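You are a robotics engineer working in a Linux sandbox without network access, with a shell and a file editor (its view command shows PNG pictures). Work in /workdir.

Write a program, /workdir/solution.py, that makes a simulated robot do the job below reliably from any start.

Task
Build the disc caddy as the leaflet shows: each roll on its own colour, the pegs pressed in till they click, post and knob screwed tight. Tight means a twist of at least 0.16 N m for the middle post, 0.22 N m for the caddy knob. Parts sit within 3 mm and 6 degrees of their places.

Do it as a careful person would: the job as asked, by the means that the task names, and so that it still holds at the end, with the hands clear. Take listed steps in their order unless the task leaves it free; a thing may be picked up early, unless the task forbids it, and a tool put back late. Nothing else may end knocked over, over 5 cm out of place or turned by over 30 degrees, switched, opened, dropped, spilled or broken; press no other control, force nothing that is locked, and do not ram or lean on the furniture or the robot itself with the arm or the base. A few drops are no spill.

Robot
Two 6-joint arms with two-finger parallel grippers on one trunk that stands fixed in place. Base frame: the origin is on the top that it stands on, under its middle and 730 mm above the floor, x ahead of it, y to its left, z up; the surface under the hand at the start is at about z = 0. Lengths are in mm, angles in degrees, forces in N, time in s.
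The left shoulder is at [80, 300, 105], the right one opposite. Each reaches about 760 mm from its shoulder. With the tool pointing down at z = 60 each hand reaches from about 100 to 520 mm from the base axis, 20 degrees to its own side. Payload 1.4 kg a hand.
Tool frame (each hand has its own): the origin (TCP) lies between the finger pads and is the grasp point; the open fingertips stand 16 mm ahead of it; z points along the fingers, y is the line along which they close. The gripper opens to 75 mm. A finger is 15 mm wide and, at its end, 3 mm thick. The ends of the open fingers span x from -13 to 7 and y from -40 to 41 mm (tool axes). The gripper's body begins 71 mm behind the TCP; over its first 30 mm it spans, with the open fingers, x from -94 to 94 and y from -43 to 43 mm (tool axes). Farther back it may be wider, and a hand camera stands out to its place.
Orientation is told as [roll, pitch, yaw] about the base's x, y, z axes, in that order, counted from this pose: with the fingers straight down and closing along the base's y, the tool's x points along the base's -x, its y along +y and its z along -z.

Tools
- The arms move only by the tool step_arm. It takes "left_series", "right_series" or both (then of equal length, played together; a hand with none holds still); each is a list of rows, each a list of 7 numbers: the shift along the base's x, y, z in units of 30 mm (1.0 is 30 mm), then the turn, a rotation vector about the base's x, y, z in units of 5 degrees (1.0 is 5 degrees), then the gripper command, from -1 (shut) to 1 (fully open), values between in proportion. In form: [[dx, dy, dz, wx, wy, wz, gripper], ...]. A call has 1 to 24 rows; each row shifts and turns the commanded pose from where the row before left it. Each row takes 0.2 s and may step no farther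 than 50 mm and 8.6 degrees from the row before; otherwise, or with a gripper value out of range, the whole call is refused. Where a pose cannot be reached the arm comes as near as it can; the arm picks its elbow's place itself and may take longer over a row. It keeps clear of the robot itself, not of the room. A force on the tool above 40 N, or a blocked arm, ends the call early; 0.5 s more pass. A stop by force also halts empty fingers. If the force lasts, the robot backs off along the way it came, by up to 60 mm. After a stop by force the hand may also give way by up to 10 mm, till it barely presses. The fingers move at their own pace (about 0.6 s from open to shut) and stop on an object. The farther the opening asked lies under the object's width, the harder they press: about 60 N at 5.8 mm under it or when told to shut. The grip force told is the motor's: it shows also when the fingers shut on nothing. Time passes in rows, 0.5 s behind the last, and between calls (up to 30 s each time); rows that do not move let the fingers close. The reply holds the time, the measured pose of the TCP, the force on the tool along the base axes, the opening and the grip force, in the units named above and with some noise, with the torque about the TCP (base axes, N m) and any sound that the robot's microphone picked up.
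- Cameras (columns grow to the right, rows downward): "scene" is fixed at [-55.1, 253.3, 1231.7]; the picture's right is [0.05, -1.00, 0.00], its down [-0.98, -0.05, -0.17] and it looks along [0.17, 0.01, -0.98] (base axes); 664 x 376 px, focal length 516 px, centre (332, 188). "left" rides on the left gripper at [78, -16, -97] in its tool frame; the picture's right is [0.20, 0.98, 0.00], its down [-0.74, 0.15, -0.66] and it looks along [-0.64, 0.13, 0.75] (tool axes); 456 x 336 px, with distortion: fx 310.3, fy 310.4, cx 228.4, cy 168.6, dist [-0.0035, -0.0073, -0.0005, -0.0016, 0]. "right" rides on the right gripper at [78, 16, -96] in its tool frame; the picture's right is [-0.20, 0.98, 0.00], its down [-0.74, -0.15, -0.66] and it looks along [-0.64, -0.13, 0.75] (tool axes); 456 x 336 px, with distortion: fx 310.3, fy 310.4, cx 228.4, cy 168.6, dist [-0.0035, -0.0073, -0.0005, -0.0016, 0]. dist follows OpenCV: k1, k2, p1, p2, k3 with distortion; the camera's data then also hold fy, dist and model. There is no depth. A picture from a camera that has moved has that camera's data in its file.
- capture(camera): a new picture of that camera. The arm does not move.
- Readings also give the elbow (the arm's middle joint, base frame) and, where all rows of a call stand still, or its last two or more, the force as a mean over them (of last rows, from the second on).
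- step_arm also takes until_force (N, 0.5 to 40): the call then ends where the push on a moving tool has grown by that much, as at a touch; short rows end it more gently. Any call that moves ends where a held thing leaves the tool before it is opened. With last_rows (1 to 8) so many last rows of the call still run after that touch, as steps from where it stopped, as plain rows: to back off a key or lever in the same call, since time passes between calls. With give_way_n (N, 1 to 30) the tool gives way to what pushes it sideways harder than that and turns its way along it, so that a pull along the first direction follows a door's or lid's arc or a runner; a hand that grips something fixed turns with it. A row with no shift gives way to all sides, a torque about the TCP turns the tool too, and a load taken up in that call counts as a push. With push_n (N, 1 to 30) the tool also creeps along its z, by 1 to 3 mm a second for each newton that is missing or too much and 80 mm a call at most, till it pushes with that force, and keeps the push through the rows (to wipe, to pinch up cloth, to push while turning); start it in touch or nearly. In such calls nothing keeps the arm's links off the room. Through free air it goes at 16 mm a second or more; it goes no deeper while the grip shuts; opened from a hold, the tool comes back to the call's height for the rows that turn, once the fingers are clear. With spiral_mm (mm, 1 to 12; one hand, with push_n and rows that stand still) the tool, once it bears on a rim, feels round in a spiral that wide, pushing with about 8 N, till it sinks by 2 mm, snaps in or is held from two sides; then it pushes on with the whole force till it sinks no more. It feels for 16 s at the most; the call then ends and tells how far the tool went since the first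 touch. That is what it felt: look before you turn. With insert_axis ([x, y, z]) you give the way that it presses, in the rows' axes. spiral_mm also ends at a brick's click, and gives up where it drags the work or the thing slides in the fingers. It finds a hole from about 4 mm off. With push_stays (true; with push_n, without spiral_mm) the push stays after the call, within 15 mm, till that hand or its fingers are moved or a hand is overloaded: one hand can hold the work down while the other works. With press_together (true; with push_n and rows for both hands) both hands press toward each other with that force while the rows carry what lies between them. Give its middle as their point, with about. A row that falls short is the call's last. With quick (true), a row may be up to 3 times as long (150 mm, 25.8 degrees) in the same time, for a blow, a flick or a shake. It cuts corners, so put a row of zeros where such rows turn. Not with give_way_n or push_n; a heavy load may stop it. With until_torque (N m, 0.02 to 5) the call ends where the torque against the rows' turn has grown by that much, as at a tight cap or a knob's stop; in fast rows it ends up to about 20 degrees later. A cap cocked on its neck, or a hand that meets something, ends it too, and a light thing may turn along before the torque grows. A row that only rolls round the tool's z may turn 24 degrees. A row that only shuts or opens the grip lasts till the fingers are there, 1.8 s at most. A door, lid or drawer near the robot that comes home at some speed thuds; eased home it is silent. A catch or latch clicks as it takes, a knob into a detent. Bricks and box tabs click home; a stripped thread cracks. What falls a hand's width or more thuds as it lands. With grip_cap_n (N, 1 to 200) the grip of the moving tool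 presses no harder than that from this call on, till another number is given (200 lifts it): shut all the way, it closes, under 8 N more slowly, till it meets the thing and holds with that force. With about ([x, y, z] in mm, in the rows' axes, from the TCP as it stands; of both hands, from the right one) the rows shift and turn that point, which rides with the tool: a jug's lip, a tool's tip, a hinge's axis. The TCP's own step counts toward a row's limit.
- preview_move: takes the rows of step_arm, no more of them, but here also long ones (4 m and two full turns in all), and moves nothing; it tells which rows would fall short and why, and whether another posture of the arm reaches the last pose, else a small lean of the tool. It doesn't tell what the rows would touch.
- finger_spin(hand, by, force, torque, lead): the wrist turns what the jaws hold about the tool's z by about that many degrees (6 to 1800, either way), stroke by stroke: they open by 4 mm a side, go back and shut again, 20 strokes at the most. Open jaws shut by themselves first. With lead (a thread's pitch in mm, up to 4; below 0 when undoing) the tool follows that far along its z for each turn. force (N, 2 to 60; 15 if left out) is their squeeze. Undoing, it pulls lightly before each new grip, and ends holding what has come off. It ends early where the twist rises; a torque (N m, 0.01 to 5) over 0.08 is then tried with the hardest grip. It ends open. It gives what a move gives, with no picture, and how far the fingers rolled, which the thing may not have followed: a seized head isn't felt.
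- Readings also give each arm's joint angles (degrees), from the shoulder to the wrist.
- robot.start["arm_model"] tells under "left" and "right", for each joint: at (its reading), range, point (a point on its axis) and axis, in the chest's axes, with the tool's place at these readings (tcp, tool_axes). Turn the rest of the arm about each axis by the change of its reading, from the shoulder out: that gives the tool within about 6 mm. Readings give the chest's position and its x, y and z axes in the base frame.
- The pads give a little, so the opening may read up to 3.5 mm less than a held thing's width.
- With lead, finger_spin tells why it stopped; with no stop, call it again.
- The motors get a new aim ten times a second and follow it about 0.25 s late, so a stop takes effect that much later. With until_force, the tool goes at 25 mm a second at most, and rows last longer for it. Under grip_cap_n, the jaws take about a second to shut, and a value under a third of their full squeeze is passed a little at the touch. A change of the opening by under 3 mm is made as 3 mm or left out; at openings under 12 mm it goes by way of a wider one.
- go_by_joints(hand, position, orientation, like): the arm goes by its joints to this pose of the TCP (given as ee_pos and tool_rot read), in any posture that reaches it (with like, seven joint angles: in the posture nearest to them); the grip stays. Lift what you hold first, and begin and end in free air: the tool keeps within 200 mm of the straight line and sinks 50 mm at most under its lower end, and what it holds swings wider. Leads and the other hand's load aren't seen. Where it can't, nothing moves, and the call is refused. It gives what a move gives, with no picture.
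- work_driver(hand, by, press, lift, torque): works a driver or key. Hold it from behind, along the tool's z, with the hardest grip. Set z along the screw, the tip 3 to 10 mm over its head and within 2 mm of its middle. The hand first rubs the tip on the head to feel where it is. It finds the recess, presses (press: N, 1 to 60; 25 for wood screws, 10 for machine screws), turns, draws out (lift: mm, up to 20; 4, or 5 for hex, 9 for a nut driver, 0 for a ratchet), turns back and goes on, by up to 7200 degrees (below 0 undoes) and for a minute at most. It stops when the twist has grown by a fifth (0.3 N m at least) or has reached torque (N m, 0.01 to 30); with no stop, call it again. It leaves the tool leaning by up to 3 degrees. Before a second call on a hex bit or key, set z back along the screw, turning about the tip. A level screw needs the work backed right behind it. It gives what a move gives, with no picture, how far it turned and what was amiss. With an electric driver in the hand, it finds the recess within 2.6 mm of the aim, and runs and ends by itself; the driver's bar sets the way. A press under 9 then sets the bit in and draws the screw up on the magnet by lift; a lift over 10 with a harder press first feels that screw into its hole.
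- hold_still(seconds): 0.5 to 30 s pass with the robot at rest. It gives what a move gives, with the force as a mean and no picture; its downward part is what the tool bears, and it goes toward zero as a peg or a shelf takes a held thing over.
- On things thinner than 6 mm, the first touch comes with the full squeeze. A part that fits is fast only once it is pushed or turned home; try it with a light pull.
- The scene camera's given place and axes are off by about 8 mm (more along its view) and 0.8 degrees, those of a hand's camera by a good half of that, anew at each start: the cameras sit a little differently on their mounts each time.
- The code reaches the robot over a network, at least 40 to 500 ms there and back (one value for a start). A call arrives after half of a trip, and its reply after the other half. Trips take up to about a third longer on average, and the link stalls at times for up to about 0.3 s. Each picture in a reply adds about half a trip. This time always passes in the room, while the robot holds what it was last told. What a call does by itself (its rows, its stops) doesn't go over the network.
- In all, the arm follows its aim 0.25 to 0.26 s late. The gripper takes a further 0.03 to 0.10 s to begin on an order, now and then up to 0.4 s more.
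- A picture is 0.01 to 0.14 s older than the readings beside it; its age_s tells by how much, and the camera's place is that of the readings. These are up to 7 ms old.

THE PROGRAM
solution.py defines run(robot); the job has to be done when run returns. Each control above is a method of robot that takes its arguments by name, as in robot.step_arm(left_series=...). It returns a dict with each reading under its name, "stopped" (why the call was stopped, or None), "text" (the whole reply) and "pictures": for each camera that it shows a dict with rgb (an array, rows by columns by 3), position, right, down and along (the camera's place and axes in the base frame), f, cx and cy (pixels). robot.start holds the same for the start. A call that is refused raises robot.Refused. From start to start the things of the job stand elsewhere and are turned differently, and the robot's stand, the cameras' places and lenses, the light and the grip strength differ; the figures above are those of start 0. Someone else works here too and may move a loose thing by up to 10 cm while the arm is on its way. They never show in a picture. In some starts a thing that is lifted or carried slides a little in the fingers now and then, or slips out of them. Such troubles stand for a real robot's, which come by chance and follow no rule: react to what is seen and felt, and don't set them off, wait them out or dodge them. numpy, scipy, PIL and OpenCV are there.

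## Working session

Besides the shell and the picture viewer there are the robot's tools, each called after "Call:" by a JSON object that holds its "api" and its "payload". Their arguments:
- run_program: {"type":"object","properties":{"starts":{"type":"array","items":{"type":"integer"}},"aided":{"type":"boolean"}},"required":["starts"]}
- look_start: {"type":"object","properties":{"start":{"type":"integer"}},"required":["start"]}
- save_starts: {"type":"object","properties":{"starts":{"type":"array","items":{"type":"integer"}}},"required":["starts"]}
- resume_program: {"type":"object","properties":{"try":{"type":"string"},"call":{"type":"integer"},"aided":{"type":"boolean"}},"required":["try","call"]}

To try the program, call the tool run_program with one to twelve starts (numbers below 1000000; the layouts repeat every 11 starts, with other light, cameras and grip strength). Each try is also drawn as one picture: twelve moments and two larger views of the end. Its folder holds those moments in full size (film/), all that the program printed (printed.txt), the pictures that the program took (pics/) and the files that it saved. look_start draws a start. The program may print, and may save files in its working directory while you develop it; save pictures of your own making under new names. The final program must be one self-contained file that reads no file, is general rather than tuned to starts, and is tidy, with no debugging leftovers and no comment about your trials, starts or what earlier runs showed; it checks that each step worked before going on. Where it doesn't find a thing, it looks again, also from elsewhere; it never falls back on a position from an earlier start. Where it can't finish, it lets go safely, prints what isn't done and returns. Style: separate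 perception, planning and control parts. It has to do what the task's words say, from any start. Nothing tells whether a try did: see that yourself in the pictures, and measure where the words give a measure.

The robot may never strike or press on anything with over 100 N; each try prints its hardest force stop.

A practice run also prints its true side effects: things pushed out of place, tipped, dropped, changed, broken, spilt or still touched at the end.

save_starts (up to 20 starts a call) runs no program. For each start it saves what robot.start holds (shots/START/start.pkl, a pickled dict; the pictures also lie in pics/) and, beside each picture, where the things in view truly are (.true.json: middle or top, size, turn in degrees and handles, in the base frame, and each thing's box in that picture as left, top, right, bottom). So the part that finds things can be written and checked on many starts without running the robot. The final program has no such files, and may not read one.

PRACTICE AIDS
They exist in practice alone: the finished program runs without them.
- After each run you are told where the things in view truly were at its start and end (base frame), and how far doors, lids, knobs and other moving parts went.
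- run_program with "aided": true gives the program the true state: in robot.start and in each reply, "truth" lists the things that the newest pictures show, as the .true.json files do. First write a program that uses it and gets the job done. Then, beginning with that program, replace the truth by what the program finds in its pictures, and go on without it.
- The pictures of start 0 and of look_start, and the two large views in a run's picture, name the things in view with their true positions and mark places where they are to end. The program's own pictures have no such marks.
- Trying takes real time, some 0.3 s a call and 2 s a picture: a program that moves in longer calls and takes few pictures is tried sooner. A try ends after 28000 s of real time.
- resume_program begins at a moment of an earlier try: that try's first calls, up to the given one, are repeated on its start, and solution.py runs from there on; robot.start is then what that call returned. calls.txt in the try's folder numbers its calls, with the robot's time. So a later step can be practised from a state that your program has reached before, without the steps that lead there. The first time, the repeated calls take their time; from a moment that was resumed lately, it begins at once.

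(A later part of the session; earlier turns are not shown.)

```bash
cd /workdir; cat /tmp/bash_jobs.1000/2073efff71ca/rc 2>/dev/null; cat tmp/f1.txt tmp/f2.txt | head -100; ps aux | grep fake | head; wc -l src/*.py
```

```text
Trouble: the collar cannot be brought to its place in this grip
Trouble: the collar cannot be brought to its place in this grip
Trouble: the collar cannot be brought to its place in this grip
Trouble: the collar cannot be brought to its place in this grip
Trouble: the collar cannot be brought to its place in this grip
Trouble: the collar cannot be brought to its place in this grip
   gave up collar too much trouble with one step
0 t 813 calls 406 cpu 104 {'joint': (1.5, 'blue roll', 111), 'hand': (8.9, 'yellow roll', 181), 'load': (8.2, 'peg', 277)}
1 t 884 calls 428 cpu 108 {'joint': (1.6, 'peg', 301), 'hand': (8.0, 'collar', 379), 'load': (8.1, 'peg', 201)}
2 t 912 calls 437 cpu 89 {'joint': (1.7, 'peg', 299), 'hand': (7.6, 'blue roll', 111), 'load': (8.2, 'peg', 304)}
Trouble: the collar cannot be brought to its place in this grip
Trouble: the collar cannot be brought to its place in this grip
Trouble: the collar cannot be brought to its place in this grip
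Trouble: the collar cannot be brought to its place in this grip
Trouble: the collar cannot be brought to its place in this grip
Trouble: the collar cannot be brought to its place in this grip
   gave up collar too much trouble with one step
3 t 800 calls 397 cpu 111 {'joint': (1.7, 'blue roll', 100), 'hand': (7.1, 'yellow roll', 176), 'load': (8.1, 'peg', 203)}
Trouble: the collar cannot be brought to its place in this grip
Trouble: the collar cannot be brought to its place in this grip
Trouble: the collar cannot be brought to its place in this grip
Trouble: the collar cannot be brought to its place in this grip
Trouble: the collar cannot be brought to its place in this grip
Trouble: the collar cannot be brought to its place in this grip
   gave up collar too much trouble with one step
4 t 802 calls 394 cpu 100 {'joint': (1.5, 'lid', 355), 'hand': (6.5, 'yellow roll', 176), 'load': (8.0, 'peg', 219)}
Trouble: the collar cannot be brought to its place in this grip
Trouble: the collar cannot be brought to its place in this grip
Trouble: the collar cannot be brought to its place in this grip
Trouble: the collar cannot be brought to its place in this grip
Trouble: the collar cannot be brought to its place in this grip
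Trouble: the collar cannot be brought to its place in this grip
   gave up collar too much trouble with one step
6 t 817 calls 396 cpu 107 {'joint': (1.8, 'peg', 229), 'hand': (8.3, 'yellow roll', 176), 'load': (7.1, 'peg', 241)}
7 t 886 calls 437 cpu 96 {'joint': (1.6, 'knob', 435), 'hand': (7.4, 'blue roll', 110), 'load': (8.3, 'peg', 200)}
8 t 1024 calls 492 cpu 189 {'joint': (1.7, 'green roll', 127), 'hand': (6.8, 'post', 58), 'load': (8.2, 'peg', 270)}
agent     5570  0.0  0.0   4320  2672 ?        S    03:55   0:00 grep fake
   14 src/00_head.py
  234 src/10_geometry.py
  243 src/20_vision.py
   87 src/25_search.py
  167 src/30_models.py
   55 src/33_room.py
  286 src/35_world.py
  271 src/50_planning.py
  142 src/60_control.py
  314 src/70_skills.py
  165 src/80_job.py
 1978 total
```

```bash
cd /workdir; cat src/00_head.py src/10_geometry.py src/30_models.py src/33_room.py
```

```text
"""Build the disc caddy: post, five rolls, ten pegs, lid, collar, knob."""

import copy
import functools
import itertools
import math
from dataclasses import dataclass, field

import cv2
import numpy as np
from scipy.optimize import least_squares
from scipy.spatial.transform import Rotation


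# ======================================================================================
# Geometry and kinematics (mm, degrees; a pose is a 4 x 4 matrix)
# ======================================================================================

UP = np.array([0.0, 0.0, 1.0])
TOOL_DOWN = np.diag([-1.0, 1.0, -1.0])
JOINT_RANGE = np.array([[-148, 173], [-88, 118], [2, 175], [-88, 88], [2, 178], [-118, 118]], float)
UPPER_ARM, FOREARM, WRIST = 264.0, np.array([245.0, 0.0, 60.0]), 74.0
WRIST_TO_TCP = np.array([-44.05, 0.0, -166.3])


def rot_x(angle):
    c, s = math.cos(math.radians(angle)), math.sin(math.radians(angle))
    return np.array([[1, 0, 0], [0, c, -s], [0, s, c]])


def rot_y(angle):
    c, s = math.cos(math.radians(angle)), math.sin(math.radians(angle))
    return np.array([[c, 0, s], [0, 1, 0], [-s, 0, c]])


def rot_z(angle):
    c, s = math.cos(math.radians(angle)), math.sin(math.radians(angle))
    return np.array([[c, -s, 0], [s, c, 0], [0, 0, 1]])


def turn(rotvec):
    return cv2.Rodrigues(np.radians(np.asarray(rotvec, float)))[0]


def turn_vector(rotation):
    return Rotation.from_matrix(rotation).as_rotvec(degrees=True)


def pose_of(position=(0, 0, 0), rotation=None):
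    pose = np.eye(4)
    pose[:3, 3] = position
    if rotation is not None:
        pose[:3, :3] = rotation
    return pose


def inverse(pose):
    return pose_of(-pose[:3, :3].T @ pose[:3, 3], pose[:3, :3].T)


def carry(pose, points):
    return np.asarray(points, float) @ pose[:3, :3].T + pose[:3, 3]


def shifted(pose, shift):
    return pose_of(pose[:3, 3] + shift, pose[:3, :3])


def raised(pose, height):
    return shifted(pose, height * UP)


def nudged(pose, step):
    """The pose shifted by step[:3] and turned about its own origin by step[3:]."""
    return pose_of(pose[:3, 3] + step[:3], turn(step[3:]) @ pose[:3, :3])


def difference(pose, origin):
    """The step for which nudged(origin, step) is pose."""
    return np.r_[pose[:3, 3] - origin[:3, 3], turn_vector(pose[:3, :3] @ origin[:3, :3].T)]


def swung(pose, centre, rotation):
    """The pose turned about a point."""
    return pose_of(centre + rotation @ (pose[:3, 3] - centre), rotation @ pose[:3, :3])


def length(vector):
    return float(np.linalg.norm(vector))


def unit(vectors):
    vectors = np.asarray(vectors, float)
    return vectors / np.maximum(np.linalg.norm(vectors, axis=-1, keepdims=True), 1e-9)


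def heading(vector):
    return math.degrees(math.atan2(vector[1], vector[0]))


def polar(radius, angle):
    return radius * rot_z(angle)[:, 0]


def lean_of(pose):
    """The angle between the z axis of a pose and the vertical."""
    return math.degrees(math.acos(np.clip(pose[2, 2], -1, 1)))


def tool_pose(position, yaw, pitch=0.0):
    """A tool that closes level, faces along yaw, and whose fingers point ahead by pitch."""
    return pose_of(position, rot_z(yaw) @ rot_y(-pitch) @ TOOL_DOWN)


def yaw_of(tool):
    return heading(tool[:3, 1]) - 90


class Chain:
    """The nominal kinematics of one arm."""

    def __init__(self, side):
        self.sign = 1.0 if side == "left" else -1.0
        self.foot = np.array([60.0, 300.0 * self.sign, 105.0])

    def frames(self, q):
        """The tool pose, a point on each joint's axis, and the axes."""
        s = self.sign
        r1 = rot_z(-s * q[0])
        r4 = r1 @ rot_y(q[1] + q[2] + q[3] - 180)
        r5 = r4 @ rot_x(s * (q[4] - 90))
        r6 = r5 @ rot_z(s * q[5])
        shoulder = self.foot + 20 * r1[:, 0]
        elbow = shoulder + r1 @ rot_y(q[1])[:, 2] * UPPER_ARM
        wrist = elbow + r1 @ rot_y(q[1] + q[2] - 90) @ FOREARM
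        hub = wrist - WRIST * r4[:, 2]
        points = np.array([self.foot, shoulder, elbow, wrist, hub, hub])
        axes = np.array([-s * UP, r1[:, 1], r1[:, 1], r1[:, 1], s * r4[:, 0], s * r5[:, 2]])
        return pose_of(hub + r6 @ WRIST_TO_TCP, r6 @ TOOL_DOWN), points, axes

    def forward(self, q):
        return self.frames(q)[0]

    def inverse(self, pose):
        """The joint angles for a tool pose (limits not checked), or None if it is too far."""
        r6 = pose[:3, :3] @ TOOL_DOWN
        hub = pose[:3, 3] - r6 @ WRIST_TO_TCP - self.foot
        swing = heading(hub)
        m = rot_z(-swing) @ r6
        pitch = math.degrees(math.atan2(m[0, 2], m[2, 2]))
        roll = -math.degrees(math.asin(np.clip(m[1, 2], -1, 1)))
        spin = math.degrees(math.atan2(m[1, 0], m[1, 1]))
        out, _, up = rot_z(-swing) @ hub + WRIST * rot_y(pitch)[:, 2] - [20, 0, 0]
        fore = length(FOREARM)
        cosine = (out ** 2 + up ** 2 - UPPER_ARM ** 2 - fore ** 2) / (2 * UPPER_ARM * fore)
        if abs(cosine) > 1:
            return None
        bend = math.acos(cosine)
        q2 = math.degrees(math.atan2(out, up) - math.atan2(fore * math.sin(bend), UPPER_ARM + fore * cosine))
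        q3 = math.degrees(bend + math.atan2(FOREARM[2], FOREARM[0]))
        s = self.sign
        return np.array([-s * swing, q2, q3, pitch + 180 - q2 - q3, 90 + s * roll, s * spin])

    def jacobian(self, q):
        """The tool's shift (mm) and turn (degrees) for one degree of each joint."""
        pose, points, axes = self.frames(q)
        return np.vstack([np.radians(np.cross(axes, pose[:3, 3] - points)).T, axes.T])

    def weight_torques(self, q):
        """Roughly what the arm's own weight asks of each joint, in N m."""
        pose, points, axes = self.frames(q)
        torques = np.zeros(6)
        masses = [(1.4, (points[1] + points[2]) / 2, 2), (1.0, (points[2] + points[3]) / 2, 3),
                  (0.4, points[3], 3), (0.4, points[4], 4), (0.9, carry(pose, [-30, 0, -95]), 6)]
        for mass, centre, count in masses:
            lever = centre - points[:count]
            torques[:count] += 0.00981 * mass * (axes[:count, 1] * lever[:, 0] - axes[:count, 0] * lever[:, 1])
        return torques


def joint_margin(q):
    """How far the joints are from their ends and the elbow from being stretched, in degrees."""
    if q is None:
        return -90.0
    return float(min((q - JOINT_RANGE[:, 0]).min(), (JOINT_RANGE[:, 1] - q).min(), (q[2] - 30) / 2))


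class ArmModel:
    """Where tool and camera truly are at given joint readings: offsets, sag, play and the camera's mount."""

    ERROR_SPREAD = np.r_[np.full(6, 2.5), 0.2, 0.2, 1.0, 1.0, 0.2, 0.5]

    def __init__(self, chain, mount, errors=np.zeros(12), stand=np.eye(4)):
        self.chain, self.mount, self.errors, self.stand = chain, mount, errors, stand
        self.foot = carry(stand, chain.foot)

    def joint_errors(self, q):
        torques = self.chain.weight_torques(q)
        sag, play = self.errors[6:10] * torques[1:5], self.errors[10:] * np.tanh(torques[4:] / 0.04)
        return self.errors[:6] + np.r_[0, sag, 0] + np.r_[np.zeros(4), play]

    def tool(self, q):
        return self.stand @ self.chain.forward(q + self.joint_errors(q))

    def joints(self, q):
        return carry(self.stand, self.chain.frames(q + self.errors[:6])[1])

    def camera(self, q):
        return self.tool(q) @ self.mount

    def angles(self, tool):
        """The readings at which the tool truly has this pose, or None."""
        q = self.chain.inverse(inverse(self.stand) @ tool)
        return None if q is None else q - self.joint_errors(q - self.joint_errors(q))

    def margin(self, tool):
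        return joint_margin(self.angles(tool))

    def bearing(self, point):
        return heading(point - self.foot)

    def shifted_to(self, seen, known):
        """This model in the frame of another arm, by one thing's pose as each of them has it."""
        return ArmModel(self.chain, self.mount, self.errors, known @ inverse(seen) @ self.stand)

    def calibrated(self, sightings):
        """The model that best explains (readings, pose of one level thing as the camera saw it) pairs.

        Also gives that thing's pose and each sighting's misfit in units of its expected noise."""
        def model_of(x):
            return ArmModel(self.chain, pose_of(x[12:15], turn(x[15:18])) @ self.mount, x[:12], self.stand)

        def level_pose(x):
            return pose_of(x[18:21], rot_z(x[21]))

        def misfits(x):
            model, pose = model_of(x), level_pose(x)
            return np.array([difference(model.camera(q) @ seen, pose) for q, seen in sightings]) / noise

        noise = np.array([0.7, 0.7, 0.4, 0.14, 0.14, 0.25])
        spread = np.r_[self.ERROR_SPREAD, np.full(3, 0.4), np.full(3, 0.3)]
        first = self.camera(sightings[0][0]) @ sightings[0][1]
        guess = np.r_[self.errors, np.zeros(6), first[:2, 3], 0, heading(first[:3, 0])]
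        x = least_squares(lambda x: np.r_[misfits(x).ravel(), x[:18] / spread, x[20] / 0.5],
                          guess, loss="soft_l1", f_scale=1.5, max_nfev=40).x
        return model_of(x), level_pose(x), abs(misfits(x)).max(1)


# ======================================================================================
# The shapes of the hand and of the kit (origin at the foot of a thing, z up)
# ======================================================================================

# The robot's camera mast and the arms' feet, as cylinders (x, y, radius, top)
ROBOT_CYLINDERS = [(0, 0, 45, 900), (0, 0, 62, 70), (60, 300, 52, 105), (60, -300, 52, 105)]
UPPER_ARM_RADIUS = 38.0
FULL_OPENING = 75.0
PAD = np.array([-1.0, 0.0, 10.0])
# z, least x, greatest x, and the inner and outer face measured from half the opening
FINGER_LEVELS = [(16.2, -4.5, 6.4, 0.1, 2.9), (2.9, -16.6, 6.4, 0.1, 5.2), (-10.8, -29.3, 6.5, 1.0, 7.6),
                 (-28.0, -45.2, 6.6, 2.1, 14.7), (-39.0, -54.0, 7.0, 3.0, 19.5), (-50.0, -73.0, 7.0, 4.0, 24.5),
                 (-56.5, -94.0, 7.0, 4.5, 25.5), (-68.0, -94.0, 7.0, 4.5, 25.5)]
# The ranges of x, y and z of the gripper's body, its camera and the wrist
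HAND_BOXES = [((-94, 7), (-43, 43), (-101, -62.5)), ((68, 102), (-32, 32), (-122, -88)),
              ((-75, -13), (-31, 31), (-140, -101)), ((-13, 30), (-14, 14), (-145, -122)),
              ((30, 68), (-22, 22), (-130, -108)), ((-140, -10), (-32, 32), (-195, -140))]


def finger_sections(opening):
    """The fingers as 2 x 2 x 2 arrays of corners, tips first."""
    return [np.array([[[(x, side * (opening / 2 + y), level[0]) for y in level[3:]] for x in level[1:3]]
                      for level in pair])
            for pair in zip(FINGER_LEVELS, FINGER_LEVELS[1:]) for side in (-1, 1)]


def hand_sections(opening, boxes=HAND_BOXES):
    boxes = [np.array(list(itertools.product(*box)), float).reshape(2, 2, 2, 3) for box in boxes]
    return finger_sections(opening) + boxes


@functools.lru_cache
def hand_points(opening, spacing=20):
    """Points all over the surface of the hand."""
    points = []
    for corners in hand_sections(opening):
        sizes = [np.linalg.norm(np.diff(corners, axis=axis), axis=-1).max() for axis in range(3)]
        blends = [np.linspace([1, 0], [0, 1], int(size / spacing) + 2) for size in sizes]
        grid = np.einsum("ai,bj,ck,ijkd->abcd", *blends, corners)
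        skin = np.ones(grid.shape[:3], bool)
        skin[1:-1, 1:-1, 1:-1] = False
        points.append(grid[skin])
    return np.vstack(points)


def finger_shape(opening):
    """The outline of the dark fingers' ends, without their outer rear corners, which are cut away."""
    ends = [corners.reshape(8, 3)[[0, 2, 3, 4, 6, 7]] for corners in finger_sections(opening)[:6]]
    spans = [(3.5, 99), (-10, 2.3), (-27, -11.5)]
    return Shape([Piece(end, tuple(unit([1, 0.9, 0.7])), spans[k // 2]) for k, end in enumerate(ends)])


COLOURS = {"green": (80, 140, 95), "blue": (80, 120, 180), "pink": (190, 135, 140),
           "white": (190, 195, 205), "yellow": (190, 170, 60)}
TONES = {"green": (4.8, -0.36, 0.11), "blue": (4.85, -0.29, -0.4), "pink": (4.95, 0.25, 0.13),
         "white": (5.2, -0.03, -0.02), "yellow": (4.95, 0.1, 0.68),
         "walnut top": (4.1, 0.15, 0.19), "walnut side": (3.45, 0.29, 0.48),
         "brass top": (4.7, 0.19, 0.85), "brass side": (3.95, 0.38, 1.3), "bore": (3.2, 0.35, 0.7),
         "band": (3.95, 0.26, 0.53), "beech": (4.35, 0.22, 0.45), "under the lid": (4.65, 0.07, 0.15)}

BASE_TOP, SOCKET_TOP, STUD_TOP = 22.0, 34.9, 36.0
THREAD_LEAD = 1.25
POCKETS = {colour: polar(57.8, 72 * k) for k, colour in enumerate(COLOURS)}
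SOCKETS = [polar(88.0, 72 * k + side * 15.92) for k in range(5) for side in (-1, 1)]
RACK_HOLES = [np.array([40.0 * k, 24.0 * side, 8.0]) for k in range(-2, 3) for side in (-1, 1)]


def base_shape():
    pieces = [turned_piece([(105.25, 0), (105.25, 21.15)], contrast=unit([1, 0.8, 0.4]), span=(18, 99))]
    from_brass = unit([-0.7, -0.7, 0.5])
    pieces.append(turned_piece([(3.45, BASE_TOP), (3.45, STUD_TOP)], contrast=from_brass))
    for colour, centre in POCKETS.items():
        to_wood = unit(np.subtract((60, 45, 45), COLOURS[colour]))
        pieces.append(turned_piece([(28.25, 26.2), (28.25, 26.65)], centre, contrast=to_wood))
    for centre in SOCKETS:
        pieces.append(turned_piece([(5.07, SOCKET_TOP)], centre, contrast=unit([1, 0.8, 0.1])))
        pieces.append(turned_piece([(6.75, BASE_TOP), (6.75, SOCKET_TOP)], centre, contrast=from_brass))
    sockets = [(x, y, 6.75, BASE_TOP, SOCKET_TOP) for x, y, _ in SOCKETS]
    return Shape(pieces, [(0, 0, 104, 0, 20.5), *sockets], [(0, 0, 106, 0, 27)])


def base_probe(filled):
    """The colours round the base: its pockets, or the tops of the rolls that stand in them."""
    return Probe.of([pair for colour, centre in POCKETS.items() for pair in rim_pairs(
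        *((25, 70) if colour in filled else (28, 26)), range(0, 360, 45), TONES[colour], 7, centre)])


BASE_SHAPE = base_shape()
BASE_EDGE = Probe.of(rim_pairs(105, 21, range(0, 360, 12), TONES["walnut top"], 7))
RACK_SHAPE = Shape([Piece(np.array([(x, y, 18.0) for x in (-100.2, 100.2) for y in (-42.1, 42.1)]))],
                   [(x, 0, 42, 0, 17) for x in (-58, -20, 20, 58)])


@dataclass
class Kind:
    """What a sort of part looks like, how it is taken, and how far above its seat it meets the caddy.

    A part with a thread also has the height at which that catches, and the twist that makes it tight."""
    name: str
    shape: Shape
    probe: Probe
    grip_height: float
    grip_width: float
    squeeze: float
    pitches: tuple
    entry: float
    catch: float = 0.0
    tight: float = 0.0

    @property
    def height(self):
        return max(cylinder[4] for cylinder in self.shape.cylinders)


def roll_kind(colour):
    top, side = TONES[colour], np.subtract(TONES[colour], (0.6, 0, 0))
    shape = Shape([turned_piece([(25, 0), (25, 48)])] + [turned_piece([(25, z)]) for z in (17, 31, 48)],
                  [(0, 0, 25, 0, 48)])
    probe = Probe.of(side_pairs(25, (8, 39), side, 4) + rim_pairs(25, 48, range(60, 301, 30), top, 5)
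                     + seam_pairs(25, 24, 39, TONES["band"]) + seam_pairs(25, 39, 24, side)
                     + seam_pairs(25, 9, 24, side))
    return Kind(colour + " roll", shape, probe, 39, 50, 20, (8, 0, 16, 24, 32, -8, 40, -16, -24), 13)


ROLLS = {colour: roll_kind(colour) for colour in COLOURS}
POST = Kind(
    "post",
    Shape([turned_piece([(13.8, 0.7), (13.8, 92.3)]), turned_piece([(13.8, 16.5)]),
           turned_piece([(4, 92), (4, 142.2), (2.8, 143.7)])],
          [(0, 0, 13.8, 0, 92), (0, 0, 4, 92, 143)]),
    Probe.of(side_pairs(14, range(22, 90, 12), TONES["walnut side"], 4) + side_pairs(14, (7,), TONES["brass side"], 4)
             + seam_pairs(14, 7, 22, TONES["brass side"]) + seam_pairs(14, 22, 7, TONES["walnut side"])
             + side_pairs(4, (108, 124), TONES["brass side"], 4)),
    76, 28, 200, (0, 8, 16, 24, 32), 14, 6, 0.16)
PEG = Kind(
    "peg",
    Shape([turned_piece([(6, 10)] + [(6 * math.cos(a), 75 + 6 * math.sin(a)) for a in np.linspace(0, 1.5, 6)])],
          [(0, 0, 4.8, 0, 10), (0, 0, 6, 10, 76), (0, 0, 3, 76, 80)]),
    Probe.of(side_pairs(6, range(18, 76, 8), TONES["beech"], 2.5)
             + [((0, y, 78), (-5, 2 * y, 84), TONES["beech"]) for y in (-2, 0, 2)]),
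    62, 12, 200, (0, 8, 16, 24), 10)
LID = Kind(
    "lid",
    Shape([turned_piece([(103.1, 0), (103.1, 4)]), turned_piece([(19.7, 4.3), (19.7, 25.9)]),
           turned_piece([(19.7, 25.9)]), turned_piece([(4.5, 26)])], [(0, 0, 19.7, 4.3, 26)], [(0, 0, 104, 0, 4)]),
    Probe.of(rim_pairs(104, 4, range(0, 360, 24), TONES["under the lid"], 7)
             + rim_pairs(20, 26, range(90, 271, 30), TONES["beech"], 5)
             + [(polar(30, a) + 4 * UP, polar(20, a) + 15 * UP, TONES["under the lid"]) for a in range(-60, 61, 20)]),
    16, 40, 200, (20, 24, 16, 28, 34), 52)
COLLAR = Kind(
    "collar",
    Shape([turned_piece([(12.6, 0), (12.6, 15.8)]), turned_piece([(5.2, 16)])], [(0, 0, 12.6, 0, 16)]),
    Probe.of(side_pairs(13, (4, 10), TONES["brass side"], 3) + rim_pairs(13, 16, range(90, 271, 45), TONES["brass top"], 4)
             + [(polar(13, a) + 6 * UP, polar(19, a), TONES["brass side"]) for a in (-40, 0, 40)]
             + [((0, 0, 16), (0, y, 16), TONES["bore"]) for y in (-9, 9)]),
    11, 25, 200, (20, 24, 16, 28, 34), 26)
KNOB = Kind(
    "knob",
    Shape([turned_piece([(12.2, 0), (12.2, 14)]),
           turned_piece([(14.6, 14), (17.7, 18), (18, 23), (17.4, 31.2), (12.5, 35.2), (5, 37)])],
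          [(0, 0, 12.2, 0, 14), (0, 0, 14.6, 14, 34), (0, 0, 17.4, 18, 31), (0, 0, 8, 30, 36)]),
    Probe.of(side_pairs(18, (20, 26), TONES["walnut side"], 4) + side_pairs(12, (3,), TONES["walnut side"], 4)
             + [(polar(9, a) + 35 * UP, polar(24, a) + 32 * UP, TONES["walnut top"]) for a in range(100, 261, 40)]
             + [(polar(12, a) + 5 * UP, polar(19, a), TONES["walnut side"]) for a in (-40, 0, 40)]),
    25, 36, 200, (20, 24, 16, 28, 34), 12, 8, 0.22)


# ======================================================================================
# Perception: the walls beside the table and the leaflets behind the kit
# ======================================================================================

TABLE_LOW, TABLE_HIGH = (-40.0, -620.0), (620.0, 900.0)
WALL_BEYOND_TABLE = 15.0
LEAFLET_LEAN, LEAFLET_TOP = 0.55, 290.0


def ground_map(view, xs, ys):
    """For a grid on the table: where the view shows it, where it shows wood, and where paper."""
    points = np.stack(np.broadcast_arrays(xs[:, None], ys[None], 0.0), -1)
    pixels = view.project(points)
    seen = view.shows(pixels) & (view.local(points)[..., 2] > 40)
    light, _, yellow = np.moveaxis(view.tones(pixels), -1, 0)
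    return np.array([seen, seen & (yellow > 0.26), seen & (yellow < 0.26) & (light > 4.3)])


class Room:
    """What the arms have to keep off, apart from the things on the table."""

    def __init__(self, overview):
        self.left, self.right = (sign * self.wall_distance(overview, sign) for sign in (1, -1))
        self.ys = np.arange(TABLE_LOW[1], TABLE_HIGH[1], 5.0)
        self.leaflet_foot = np.full(len(self.ys), 2000.0)

    @staticmethod
    def wall_distance(overview, sign):
        """Where the table ends on one side. A wall may stand there."""
        distances = np.arange(380.0, 1100.0, 5.0)
        seen, wood, _ = ground_map(overview, np.arange(-40.0, 600.0, 8.0), sign * distances).sum(1)
        table = np.flatnonzero(wood >= 6)
        if len(table) == 0 or seen[table[-1] + 1:table[-1] + 17].sum() < 500:
            return 2000.0
        return distances[table[-1]] + WALL_BEYOND_TABLE

    def add_leaflets(self, views, cylinders):
        """Note where the table gives way to large sheets that are none of the known things."""
        xs = np.arange(250.0, 720.0, 5.0)
        seen, wood, paper = sum(ground_map(view, xs, self.ys).astype(int) for view in views)
        sheet = (paper > 0) & (wood < 0.4 * seen) & (self.ys < self.left - 30) & (self.ys > self.right + 30)
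        for x, y, radius, _ in cylinders:
            sheet &= np.hypot(xs[:, None] - x, self.ys - y) > radius + 6
        sheet = cv2.morphologyEx(cv2.medianBlur(sheet.astype(np.uint8), 7), cv2.MORPH_OPEN, np.ones((5, 21)))
        foot = np.where(sheet.any(0), xs[sheet.argmax(0)], 2000.0)
        foot = cv2.erode(foot[None], np.ones((1, 9)))[0]
        self.leaflet_foot = np.minimum(self.leaflet_foot, foot)

    def clearance(self, points):
        x, y, z = points.T
        ahead = np.interp(y, self.ys, self.leaflet_foot) + LEAFLET_LEAN * z - x
        leaflet = np.maximum(ahead / math.hypot(1, LEAFLET_LEAN), z - LEAFLET_TOP)
        return float(min(leaflet.min(), self.left - y.max(), y.min() - self.right))
```

```bash
cd /workdir; cat src/35_world.py src/25_search.py
```

```text
# ======================================================================================
# Perception: what stands where
# ======================================================================================

FOUND = 0.3


@dataclass(eq=False)
class Thing:
    shape: Shape
    pose: np.ndarray = None

    @property
    def position(self):
        return self.pose[:3, 3]

    @property
    def cylinders(self):
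        """Upright cylinders (x, y, radius, top) round the thing."""
        x, y, radius, _, top = self.shape.bulk.T
        tops = carry(self.pose, np.c_[x, y, top])
        return np.c_[tops[:, :2], radius, tops[:, 2]]


@dataclass(eq=False)
class Part(Thing):
    """A part of the kit, with its place on the base. A peg also has its place in the rack."""
    kind: Kind = None
    seat: np.ndarray = None
    hole: np.ndarray = None
    threaded: bool = False
    mounted: bool = False
    last_seen: np.ndarray = None

    @staticmethod
    def of(kind, seat, hole=None):
        return Part(kind.shape, None, kind, np.array(seat, float), hole)


def standing(spot, yaw=0.0):
    return pose_of((spot[0], spot[1], 0), rot_z(yaw))


def levelled(pose):
    return standing(pose[:3, 3], heading(pose[:3, 0]))


def spots_round(point, reach, step=2.5):
    return table_spots(point[:2] - reach, point[:2] + reach + 1, step)


def find_mount(view, mount, opening):
    """Where the camera sits on the hand, from the fingers' outline in its picture."""
    shape, view = finger_shape(opening), view.seen_from(mount)
    starts = [pose_of(mount[:3, :2] @ shift) for shift in itertools.product((0, -7, 7), repeat=2)]
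    fit = max((fit_pose(view, shape, np.eye(4), [6, 6, 6, 0.02, 0.02, 0.02], reaches=(16, 12, 8, 5, 3, 2, 2),
                        start=start) for start in starts), key=lambda fit: fit.support)
    return shifted(mount, -fit.pose[:3, 3])


def search_base(views, filled=(), spots=None):
    """The likeliest level pose of the base, and its score."""
    spots = table_spots(TABLE_LOW, TABLE_HIGH, 5) if spots is None else spots
    centres = spots[np.argsort(-sifted_scores(views, BASE_EDGE, spots))[:250]]
    headings = np.arange(0, 360, 6.0)
    centres, headings = np.repeat(centres, len(headings), 0), np.tile(headings, len(centres))
    scores = probe_scores(views, base_probe(filled), centres, headings)
    return standing(centres[scores.argmax()], headings[scores.argmax()]), float(scores.max())


def search_rack(views, holes, free):
    """The likeliest pose of the rack with pegs in these holes, and its score."""
    spots = table_spots(TABLE_LOW, TABLE_HIGH, 2.5)
    pegs = sifted_scores(views, PEG.probe.lifted(RACK_HOLES[0][2]), spots) * free(spots)
    pegs = cv2.dilate(pegs.reshape(len(np.unique(spots[:, 0])), -1).astype(np.float32), np.ones((2, 2)))
    padded, best = np.pad(pegs, 40), (None, 0.0)
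    for yaw in range(0, 360, 2):
        corners = np.round(np.array(holes) @ rot_z(yaw).T / 2.5).astype(int) + 40
        total = sum(padded[i:i + pegs.shape[0], j:j + pegs.shape[1]] for i, j, _ in corners) / len(holes)
        if total.max() > best[1]:
            best = standing(spots[total.argmax()] - 1.25, yaw), float(total.max())
    return best


class World:
    """The kit as last seen. A part that is in the hand, or has not been found, has no pose."""

    def __init__(self, overview):
        self.room = Room(overview)
        self.base, self.rack = Thing(BASE_SHAPE), Thing(RACK_SHAPE)
        self.post = Part.of(POST, BASE_TOP * UP)
        self.rolls = {colour: Part.of(ROLLS[colour], POCKETS[colour] + BASE_TOP * UP) for colour in COLOURS}
        self.pegs = [Part.of(PEG, socket + (SOCKET_TOP - 10.5) * UP, hole) for socket, hole in zip(SOCKETS, RACK_HOLES)]
        self.lid, self.collar, self.knob = Part.of(LID, 114 * UP), Part.of(COLLAR, 140 * UP), Part.of(KNOB, 156 * UP)
        self.footprints, self.base_in_doubt = [], False

    @property
    def parts(self):
        return [*self.rolls.values(), self.post, self.lid, self.collar, self.knob, *self.pegs]

    @property
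    def steps(self):
        """The parts of each step, in the leaflet's order."""
        return [[self.post], list(self.rolls.values()), self.pegs, [self.lid], [self.collar], [self.knob]]

    @property
    def filled(self):
        return [colour for colour, roll in self.rolls.items() if roll.mounted]

    @property
    def caddy_shape(self):
        return BASE_SHAPE.joined((part.shape, part.seat) for part in self.parts if part.mounted)

    def things(self, *but):
        return [thing for thing in (self.base, self.rack, *self.parts) if thing.pose is not None and thing not in but]

    def cylinders(self, *but):
        return np.vstack([np.zeros((0, 4))] + [thing.cylinders for thing in self.things(*but)])

    def free(self, spots, *but):
        """Which spots of the table are not taken by a known thing or by the robot."""
        free = np.ones(len(spots), bool)
        for x, y, radius, _ in [*self.cylinders(*but), *ROBOT_CYLINDERS]:
            free &= np.hypot(spots[:, 0] - x, spots[:, 1] - y) > radius + 4
        return free

    def kit_area(self, step):
        """Spots of the table that lie between places where things of the kit have stood."""
        hull = cv2.convexHull(np.array(self.footprints, np.float32))
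        spots = table_spots(TABLE_LOW, TABLE_HIGH, step)
        return spots[[cv2.pointPolygonTest(hull, spot.tolist(), False) >= 0 for spot in spots]]

    def set_base(self, pose):
        self.base.pose = levelled(pose)
        for part in self.parts:
            if part.mounted:
                part.pose = self.base.pose @ pose_of(part.seat)

    def set_mounted(self, part):
        part.mounted, part.pose = True, self.base.pose @ pose_of(part.seat)

    def take_up(self, part):
        part.pose = part.hole = None

    def lose(self, part):
        """Forget where a part is, and with a peg in the rack also the rack and its other pegs."""
        lost = [part] if part.hole is None else [peg for peg in self.pegs if peg.hole is not None]
        for thing in lost:
            thing.last_seen, thing.pose = (part if part.hole is None else self.rack).position, None
        if part.hole is not None:
            self.rack.pose = None

    def set_rack(self, pose):
        self.rack.pose = levelled(pose)
        for peg in self.pegs:
            if peg.hole is not None:
                peg.pose = self.rack.pose @ pose_of(peg.hole)

    def search(self, views, part, spots=None):
        """Search the table for a loose part. Gives whether it was found."""
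        spots = table_spots(TABLE_LOW, TABLE_HIGH, 2.5) if spots is None else spots
        spots = spots[self.free(spots, part)]
        scores = sifted_scores(views, part.kind.probe, spots)
        note("search", part.kind.name, [(*spots[k].round().tolist(), round(float(scores[k]), 2)) for k in peaks(scores, spots, 30, 2)])  # DEV
        if len(spots) == 0 or scores.max() < FOUND:
            return False
        part.pose = standing(spots[scores.argmax()])
        return True

    def search_pegs(self, views):
        """Search the table for the rack with the pegs that are still in it."""
        pegs = [peg for peg in self.pegs if peg.hole is not None]
        pose, score = search_rack(views, [peg.hole for peg in pegs], lambda spots: self.free(spots, self.rack, *pegs))
        note("rack", pose[:3, 3], heading(pose[:3, 0]), score)  # DEV
        if score > 0.8 * FOUND:
            self.set_rack(pose)
        return score > 0.8 * FOUND

    def search_again(self, views, part, near=None):
        if part.hole is not None:
            return self.search_pegs(views)
        return self.search(views, part, None if near is None else spots_round(near, 160))

    def search_base_again(self, views):
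        """Search for the base round where it was. Gives whether it was found."""
        pose, _ = search_base(views, self.filled, spots_round(self.base.position, 130, 5))
        fits = [fit_pose(view, self.caddy_shape, pose, [10, 10, 1.5, 0.4, 0.4, 5], reaches=(14, 10, 6, 4, 3, 2, 2),
                         start=start) for view in views for start in (pose, self.base.pose)]
        fit = max(fits, key=lambda fit: fit.count * fit.support)
        note("base again", difference(fit.pose, self.base.pose), fit.support, fit.count)  # DEV
        if fit.support > 0.5:
            self.set_base(fit.pose)
            self.base_in_doubt = False
        return fit.support > 0.5

    def sight_base(self, view):
        """The base's pose in the axes of a camera whose own pose is only roughly known, or None."""
        pose, score = search_base([view], self.filled)
        fit = fit_pose(view, self.caddy_shape, pose, [30, 30, 30, 6, 6, 6], reaches=(20, 14, 10, 6, 4, 3, 2, 2))
        return inverse(view.pose) @ fit.pose if score > 0.2 and fit.support > 0.6 else None

    def find_cast(self, views):
        """A camera's colour cast, from the pockets or the rolls in them."""
        casts = []
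        for view, (colour, roll) in itertools.product(views, self.rolls.items()):
            top = roll.seat + roll.mounted * roll.kind.height * UP
            pixels = view.project(carry(self.base.pose, [top + polar(12, angle) for angle in range(0, 360, 45)]))
            casts += list(view.tones(pixels[view.shows(pixels)]) + view.cast - TONES[colour])
        return np.median(casts, axis=0)

    def take_in(self, views):
        """Search a survey for all that has not been found yet."""
        for part in self.parts:
            if part.pose is None and part.hole is None:
                self.search(views, part)
        if self.rack.pose is None:
            self.search_pegs(views)
        self.room.add_leaflets(views, self.cylinders())
        self.footprints += [thing.position[:2] for thing in self.things()]

    def locate(self, view, part, reach=10.0):
        """Measure a loose part that is expected within reach of where it was. Gives whether it is there."""
        spots, height = spots_round(part.position, reach), part.position[2]
        scores = probe_scores([view], part.kind.probe.lifted(height), spots)
        guess = raised(standing(spots[scores.argmax()]), height)
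        fits = [fit_pose(view, part.shape, part.pose, [reach, reach, 1.2, 0.3, 0.3, 0.01], self.things(part),
                         (8, 5, 3, 2, 2), start=start) for start in (part.pose, guess)]
        fit = max(fits, key=lambda fit: fit.count)
        note("locate", part.kind.name, fit.pose[:3, 3] - part.position, round(fit.support, 2), fit.count, round(scores.max(), 2))  # DEV
        if fit.support < 0.45 or fit.count < 20:
            return None
        part.pose = raised(standing(fit.pose[:3, 3]), height)
        return fit.pose

    def locate_rack(self, view):
        """Measure the rack with its pegs. Gives whether it is there."""
        pegs = [peg for peg in self.pegs if peg.hole is not None]
        shape = RACK_SHAPE.joined((peg.shape, peg.hole) for peg in pegs)
        fit = fit_pose(view, shape, self.rack.pose, [8, 8, 1.5, 0.4, 0.4, 4], self.things(self.rack, *pegs),
                       (10, 7, 5, 3, 2, 2))
        note("rack", difference(fit.pose, self.rack.pose), round(fit.support, 2), fit.count)  # DEV
        if fit.support > 0.5:
            self.set_rack(fit.pose)
        return fit.support > 0.5

    def locate_base(self, view, load=None):
        """Measure the base with what is on it. Gives its pose as this picture has it, or None."""
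        mounted = [part for part in self.parts if part.mounted]
        others = self.things(self.base, *mounted) + ([] if load is None else [load])
        fit = fit_pose(view, self.caddy_shape, self.base.pose, [4, 4, 1.5, 0.4, 0.4, 3], others, (8, 5, 3, 2, 2))
        note("base", difference(fit.pose, self.base.pose), round(fit.support, 2), fit.count)  # DEV
        if fit.support < 0.5 or fit.count < 60:
            return None
        self.set_base(fit.pose)
        return fit.pose

    def locate_seated(self, view, part, gap):
        """Measure a part that is about gap above its seat. Gives its pose and its offset from the seat, or None."""
        expected = self.base.pose @ pose_of(part.seat + gap * UP)
        part.pose = None
        base = self.locate_base(view, Thing(part.shape, expected))
        if base is None:
            part.pose = expected
            return None
        seat = base @ pose_of(part.seat)
        fit = max((fit_pose(view, part.shape, raised(seat, gap), [0.8, 0.8, 5, 1, 1, 0.01], self.things(),
                            start=raised(seat, gap + rise)) for rise in (-3, 0, 3, 6)), key=lambda fit: fit.count)
        offset = difference(inverse(seat) @ fit.pose, np.eye(4))
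        note("seated", part.kind.name, offset, round(fit.support, 2), fit.count)  # DEV
        part.pose = self.base.pose @ pose_of(part.seat + offset[:3])
        return (fit.pose, offset) if fit.support > 0.55 else None

    def locate_held(self, view, tool, part, held):
        """Measure a part's pose in the tool's axes, or None. It can slide and tip between the pads."""
        pose, pads = tool @ held, tool @ pose_of(PAD)
        fit = fit_pose(view, part.shape, pose, [1.0, 0.3, 2.0, 0.3, 0.5, 0.1], self.things(), (8, 5, 3, 2, 2), pads)
        starts = [raised(swung(pose, pads[:3, 3], turn(tip * tool[:3, 1])), -slide)
                  for slide in (0, 4, 8, 13) for tip in (0, -8, 8)]
        slid = max((fit_pose(view, part.shape, pose, [4, 0.3, 8, 0.3, 5, 0.1], self.things(), (8, 5, 3, 2, 2), pads, start)
                    for start in starts), key=lambda fit: fit.count * fit.support)
        note("held", part.kind.name, *(x for f in (fit, slid) for x in (difference(inverse(tool) @ f.pose, held), round(f.support, 2), f.count)))  # DEV
        if slid.support > fit.support + 0.08 and slid.count > fit.count:
            fit = slid
        return inverse(tool) @ fit.pose if fit.support > 0.45 else None


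# ======================================================================================
# Perception: searching the table
# ======================================================================================

@dataclass
class Probe:
    """Pairs of points on the two sides of a thing's outline, and the tone expected on the inner side.

    Its x axis points to the camera, unless the thing's own heading is searched for."""
    inside: np.ndarray
    outside: np.ndarray
    tones: np.ndarray

    @staticmethod
    def of(pairs):
        return Probe(*(np.array(column, float) for column in zip(*pairs)))

    def lifted(self, height):
        return Probe(self.inside + height * UP, self.outside + height * UP, self.tones)

    def thinned(self, stride):
        return Probe(self.inside[::stride], self.outside[::stride], self.tones[::stride])


def side_pairs(radius, heights, tone, gap):
    front = math.sqrt(radius ** 2 - (radius - gap) ** 2)
    return [((front, side * (radius - gap), z), (0, side * (radius + gap), z), tone)
            for z in heights for side in (-1, 1)]


def rim_pairs(radius, height, angles, tone, gap, centre=(0, 0, 0)):
    middle = np.add(centre, height * UP)
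    return [(middle + polar(radius - gap, a), middle + polar(radius + gap, a), tone) for a in angles]


def seam_pairs(radius, inner, outer, tone):
    """Pairs above each other on the side of a cylinder that faces the camera."""
    return [(polar(radius, a) + inner * UP, polar(radius, a) + outer * UP, tone) for a in (-40, 0, 40)]


def table_spots(low, high, step):
    xs, ys = np.arange(low[0], high[0], step), np.arange(low[1], high[1], step)
    return np.stack(np.meshgrid(xs, ys, indexing="ij"), -1).reshape(-1, 2).astype(np.float32)


def probe_scores(views, probe, spots, headings=None):
    """How well a probe fits at each spot, from 0 to 1, over the views that show the spot."""
    spread = np.array([0.5, 0.1, 0.1]) + np.outer(abs(probe.tones[:, 2]), [0, 0.02, 0.2])
    total, weight = np.zeros(len(spots)), np.full(len(spots), 0.25)
    for view in views:
        feet = np.c_[spots, np.full(len(spots), probe.inside[:, 2].mean())]
        pixels, depth = view.project(feet), view.local(feet)[:, 2]
        near = np.flatnonzero((depth > 40) & (abs(pixels - view.centre) < view.centre + 40).all(1))
        towards = view.eye[:2] - spots[near]
        angles = np.arctan2(towards[:, 1], towards[:, 0]) if headings is None else np.radians(headings[near])
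        cos, sin = np.cos(angles)[:, None], np.sin(angles)[:, None]
        inner, outer = (view.project(np.stack([spots[near, :1] + cos * x - sin * y,
                                               spots[near, 1:] + sin * x + cos * y, z + 0 * cos], -1))
                        for x, y, z in (probe.inside.T, probe.outside.T))
        seen = view.shows(inner) & view.shows(outer)
        inner, outer = view.tones(inner), view.tones(outer)
        likeness = np.exp(-0.5 * (((inner - probe.tones) / spread) ** 2).sum(-1))
        step = 1 - np.exp(-(((inner - outer) / [0.2, 0.1, 0.12]) ** 2).sum(-1))
        sharpness = np.clip(view.focal[0] / depth[near], 0, 1) ** 2 if len(views) > 1 else 1.0
        total[near] += sharpness * (likeness * step * seen).mean(1)
        weight[near] += sharpness * seen.mean(1)
    return total / weight


def sifted_scores(views, probe, spots, share=0.05):
    """probe_scores for the spots that look best at a first glance, and 0 for the others."""
    glance = probe_scores(views, probe.thinned(5), spots)
    best = np.argsort(-glance)[:max(int(share * len(spots)), 300)]
    scores = np.zeros(len(spots))
    scores[best] = probe_scores(views, probe, spots[best])
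    return scores


def peaks(scores, spots, apart, count):
    """The indices of the best spots that lie apart."""
    scores, found = scores.copy(), []
    while len(found) < count and scores.max() > 0:
        found.append(int(scores.argmax()))
        scores[np.linalg.norm(spots - spots[found[-1]], axis=1) < apart] = 0
    return found
```

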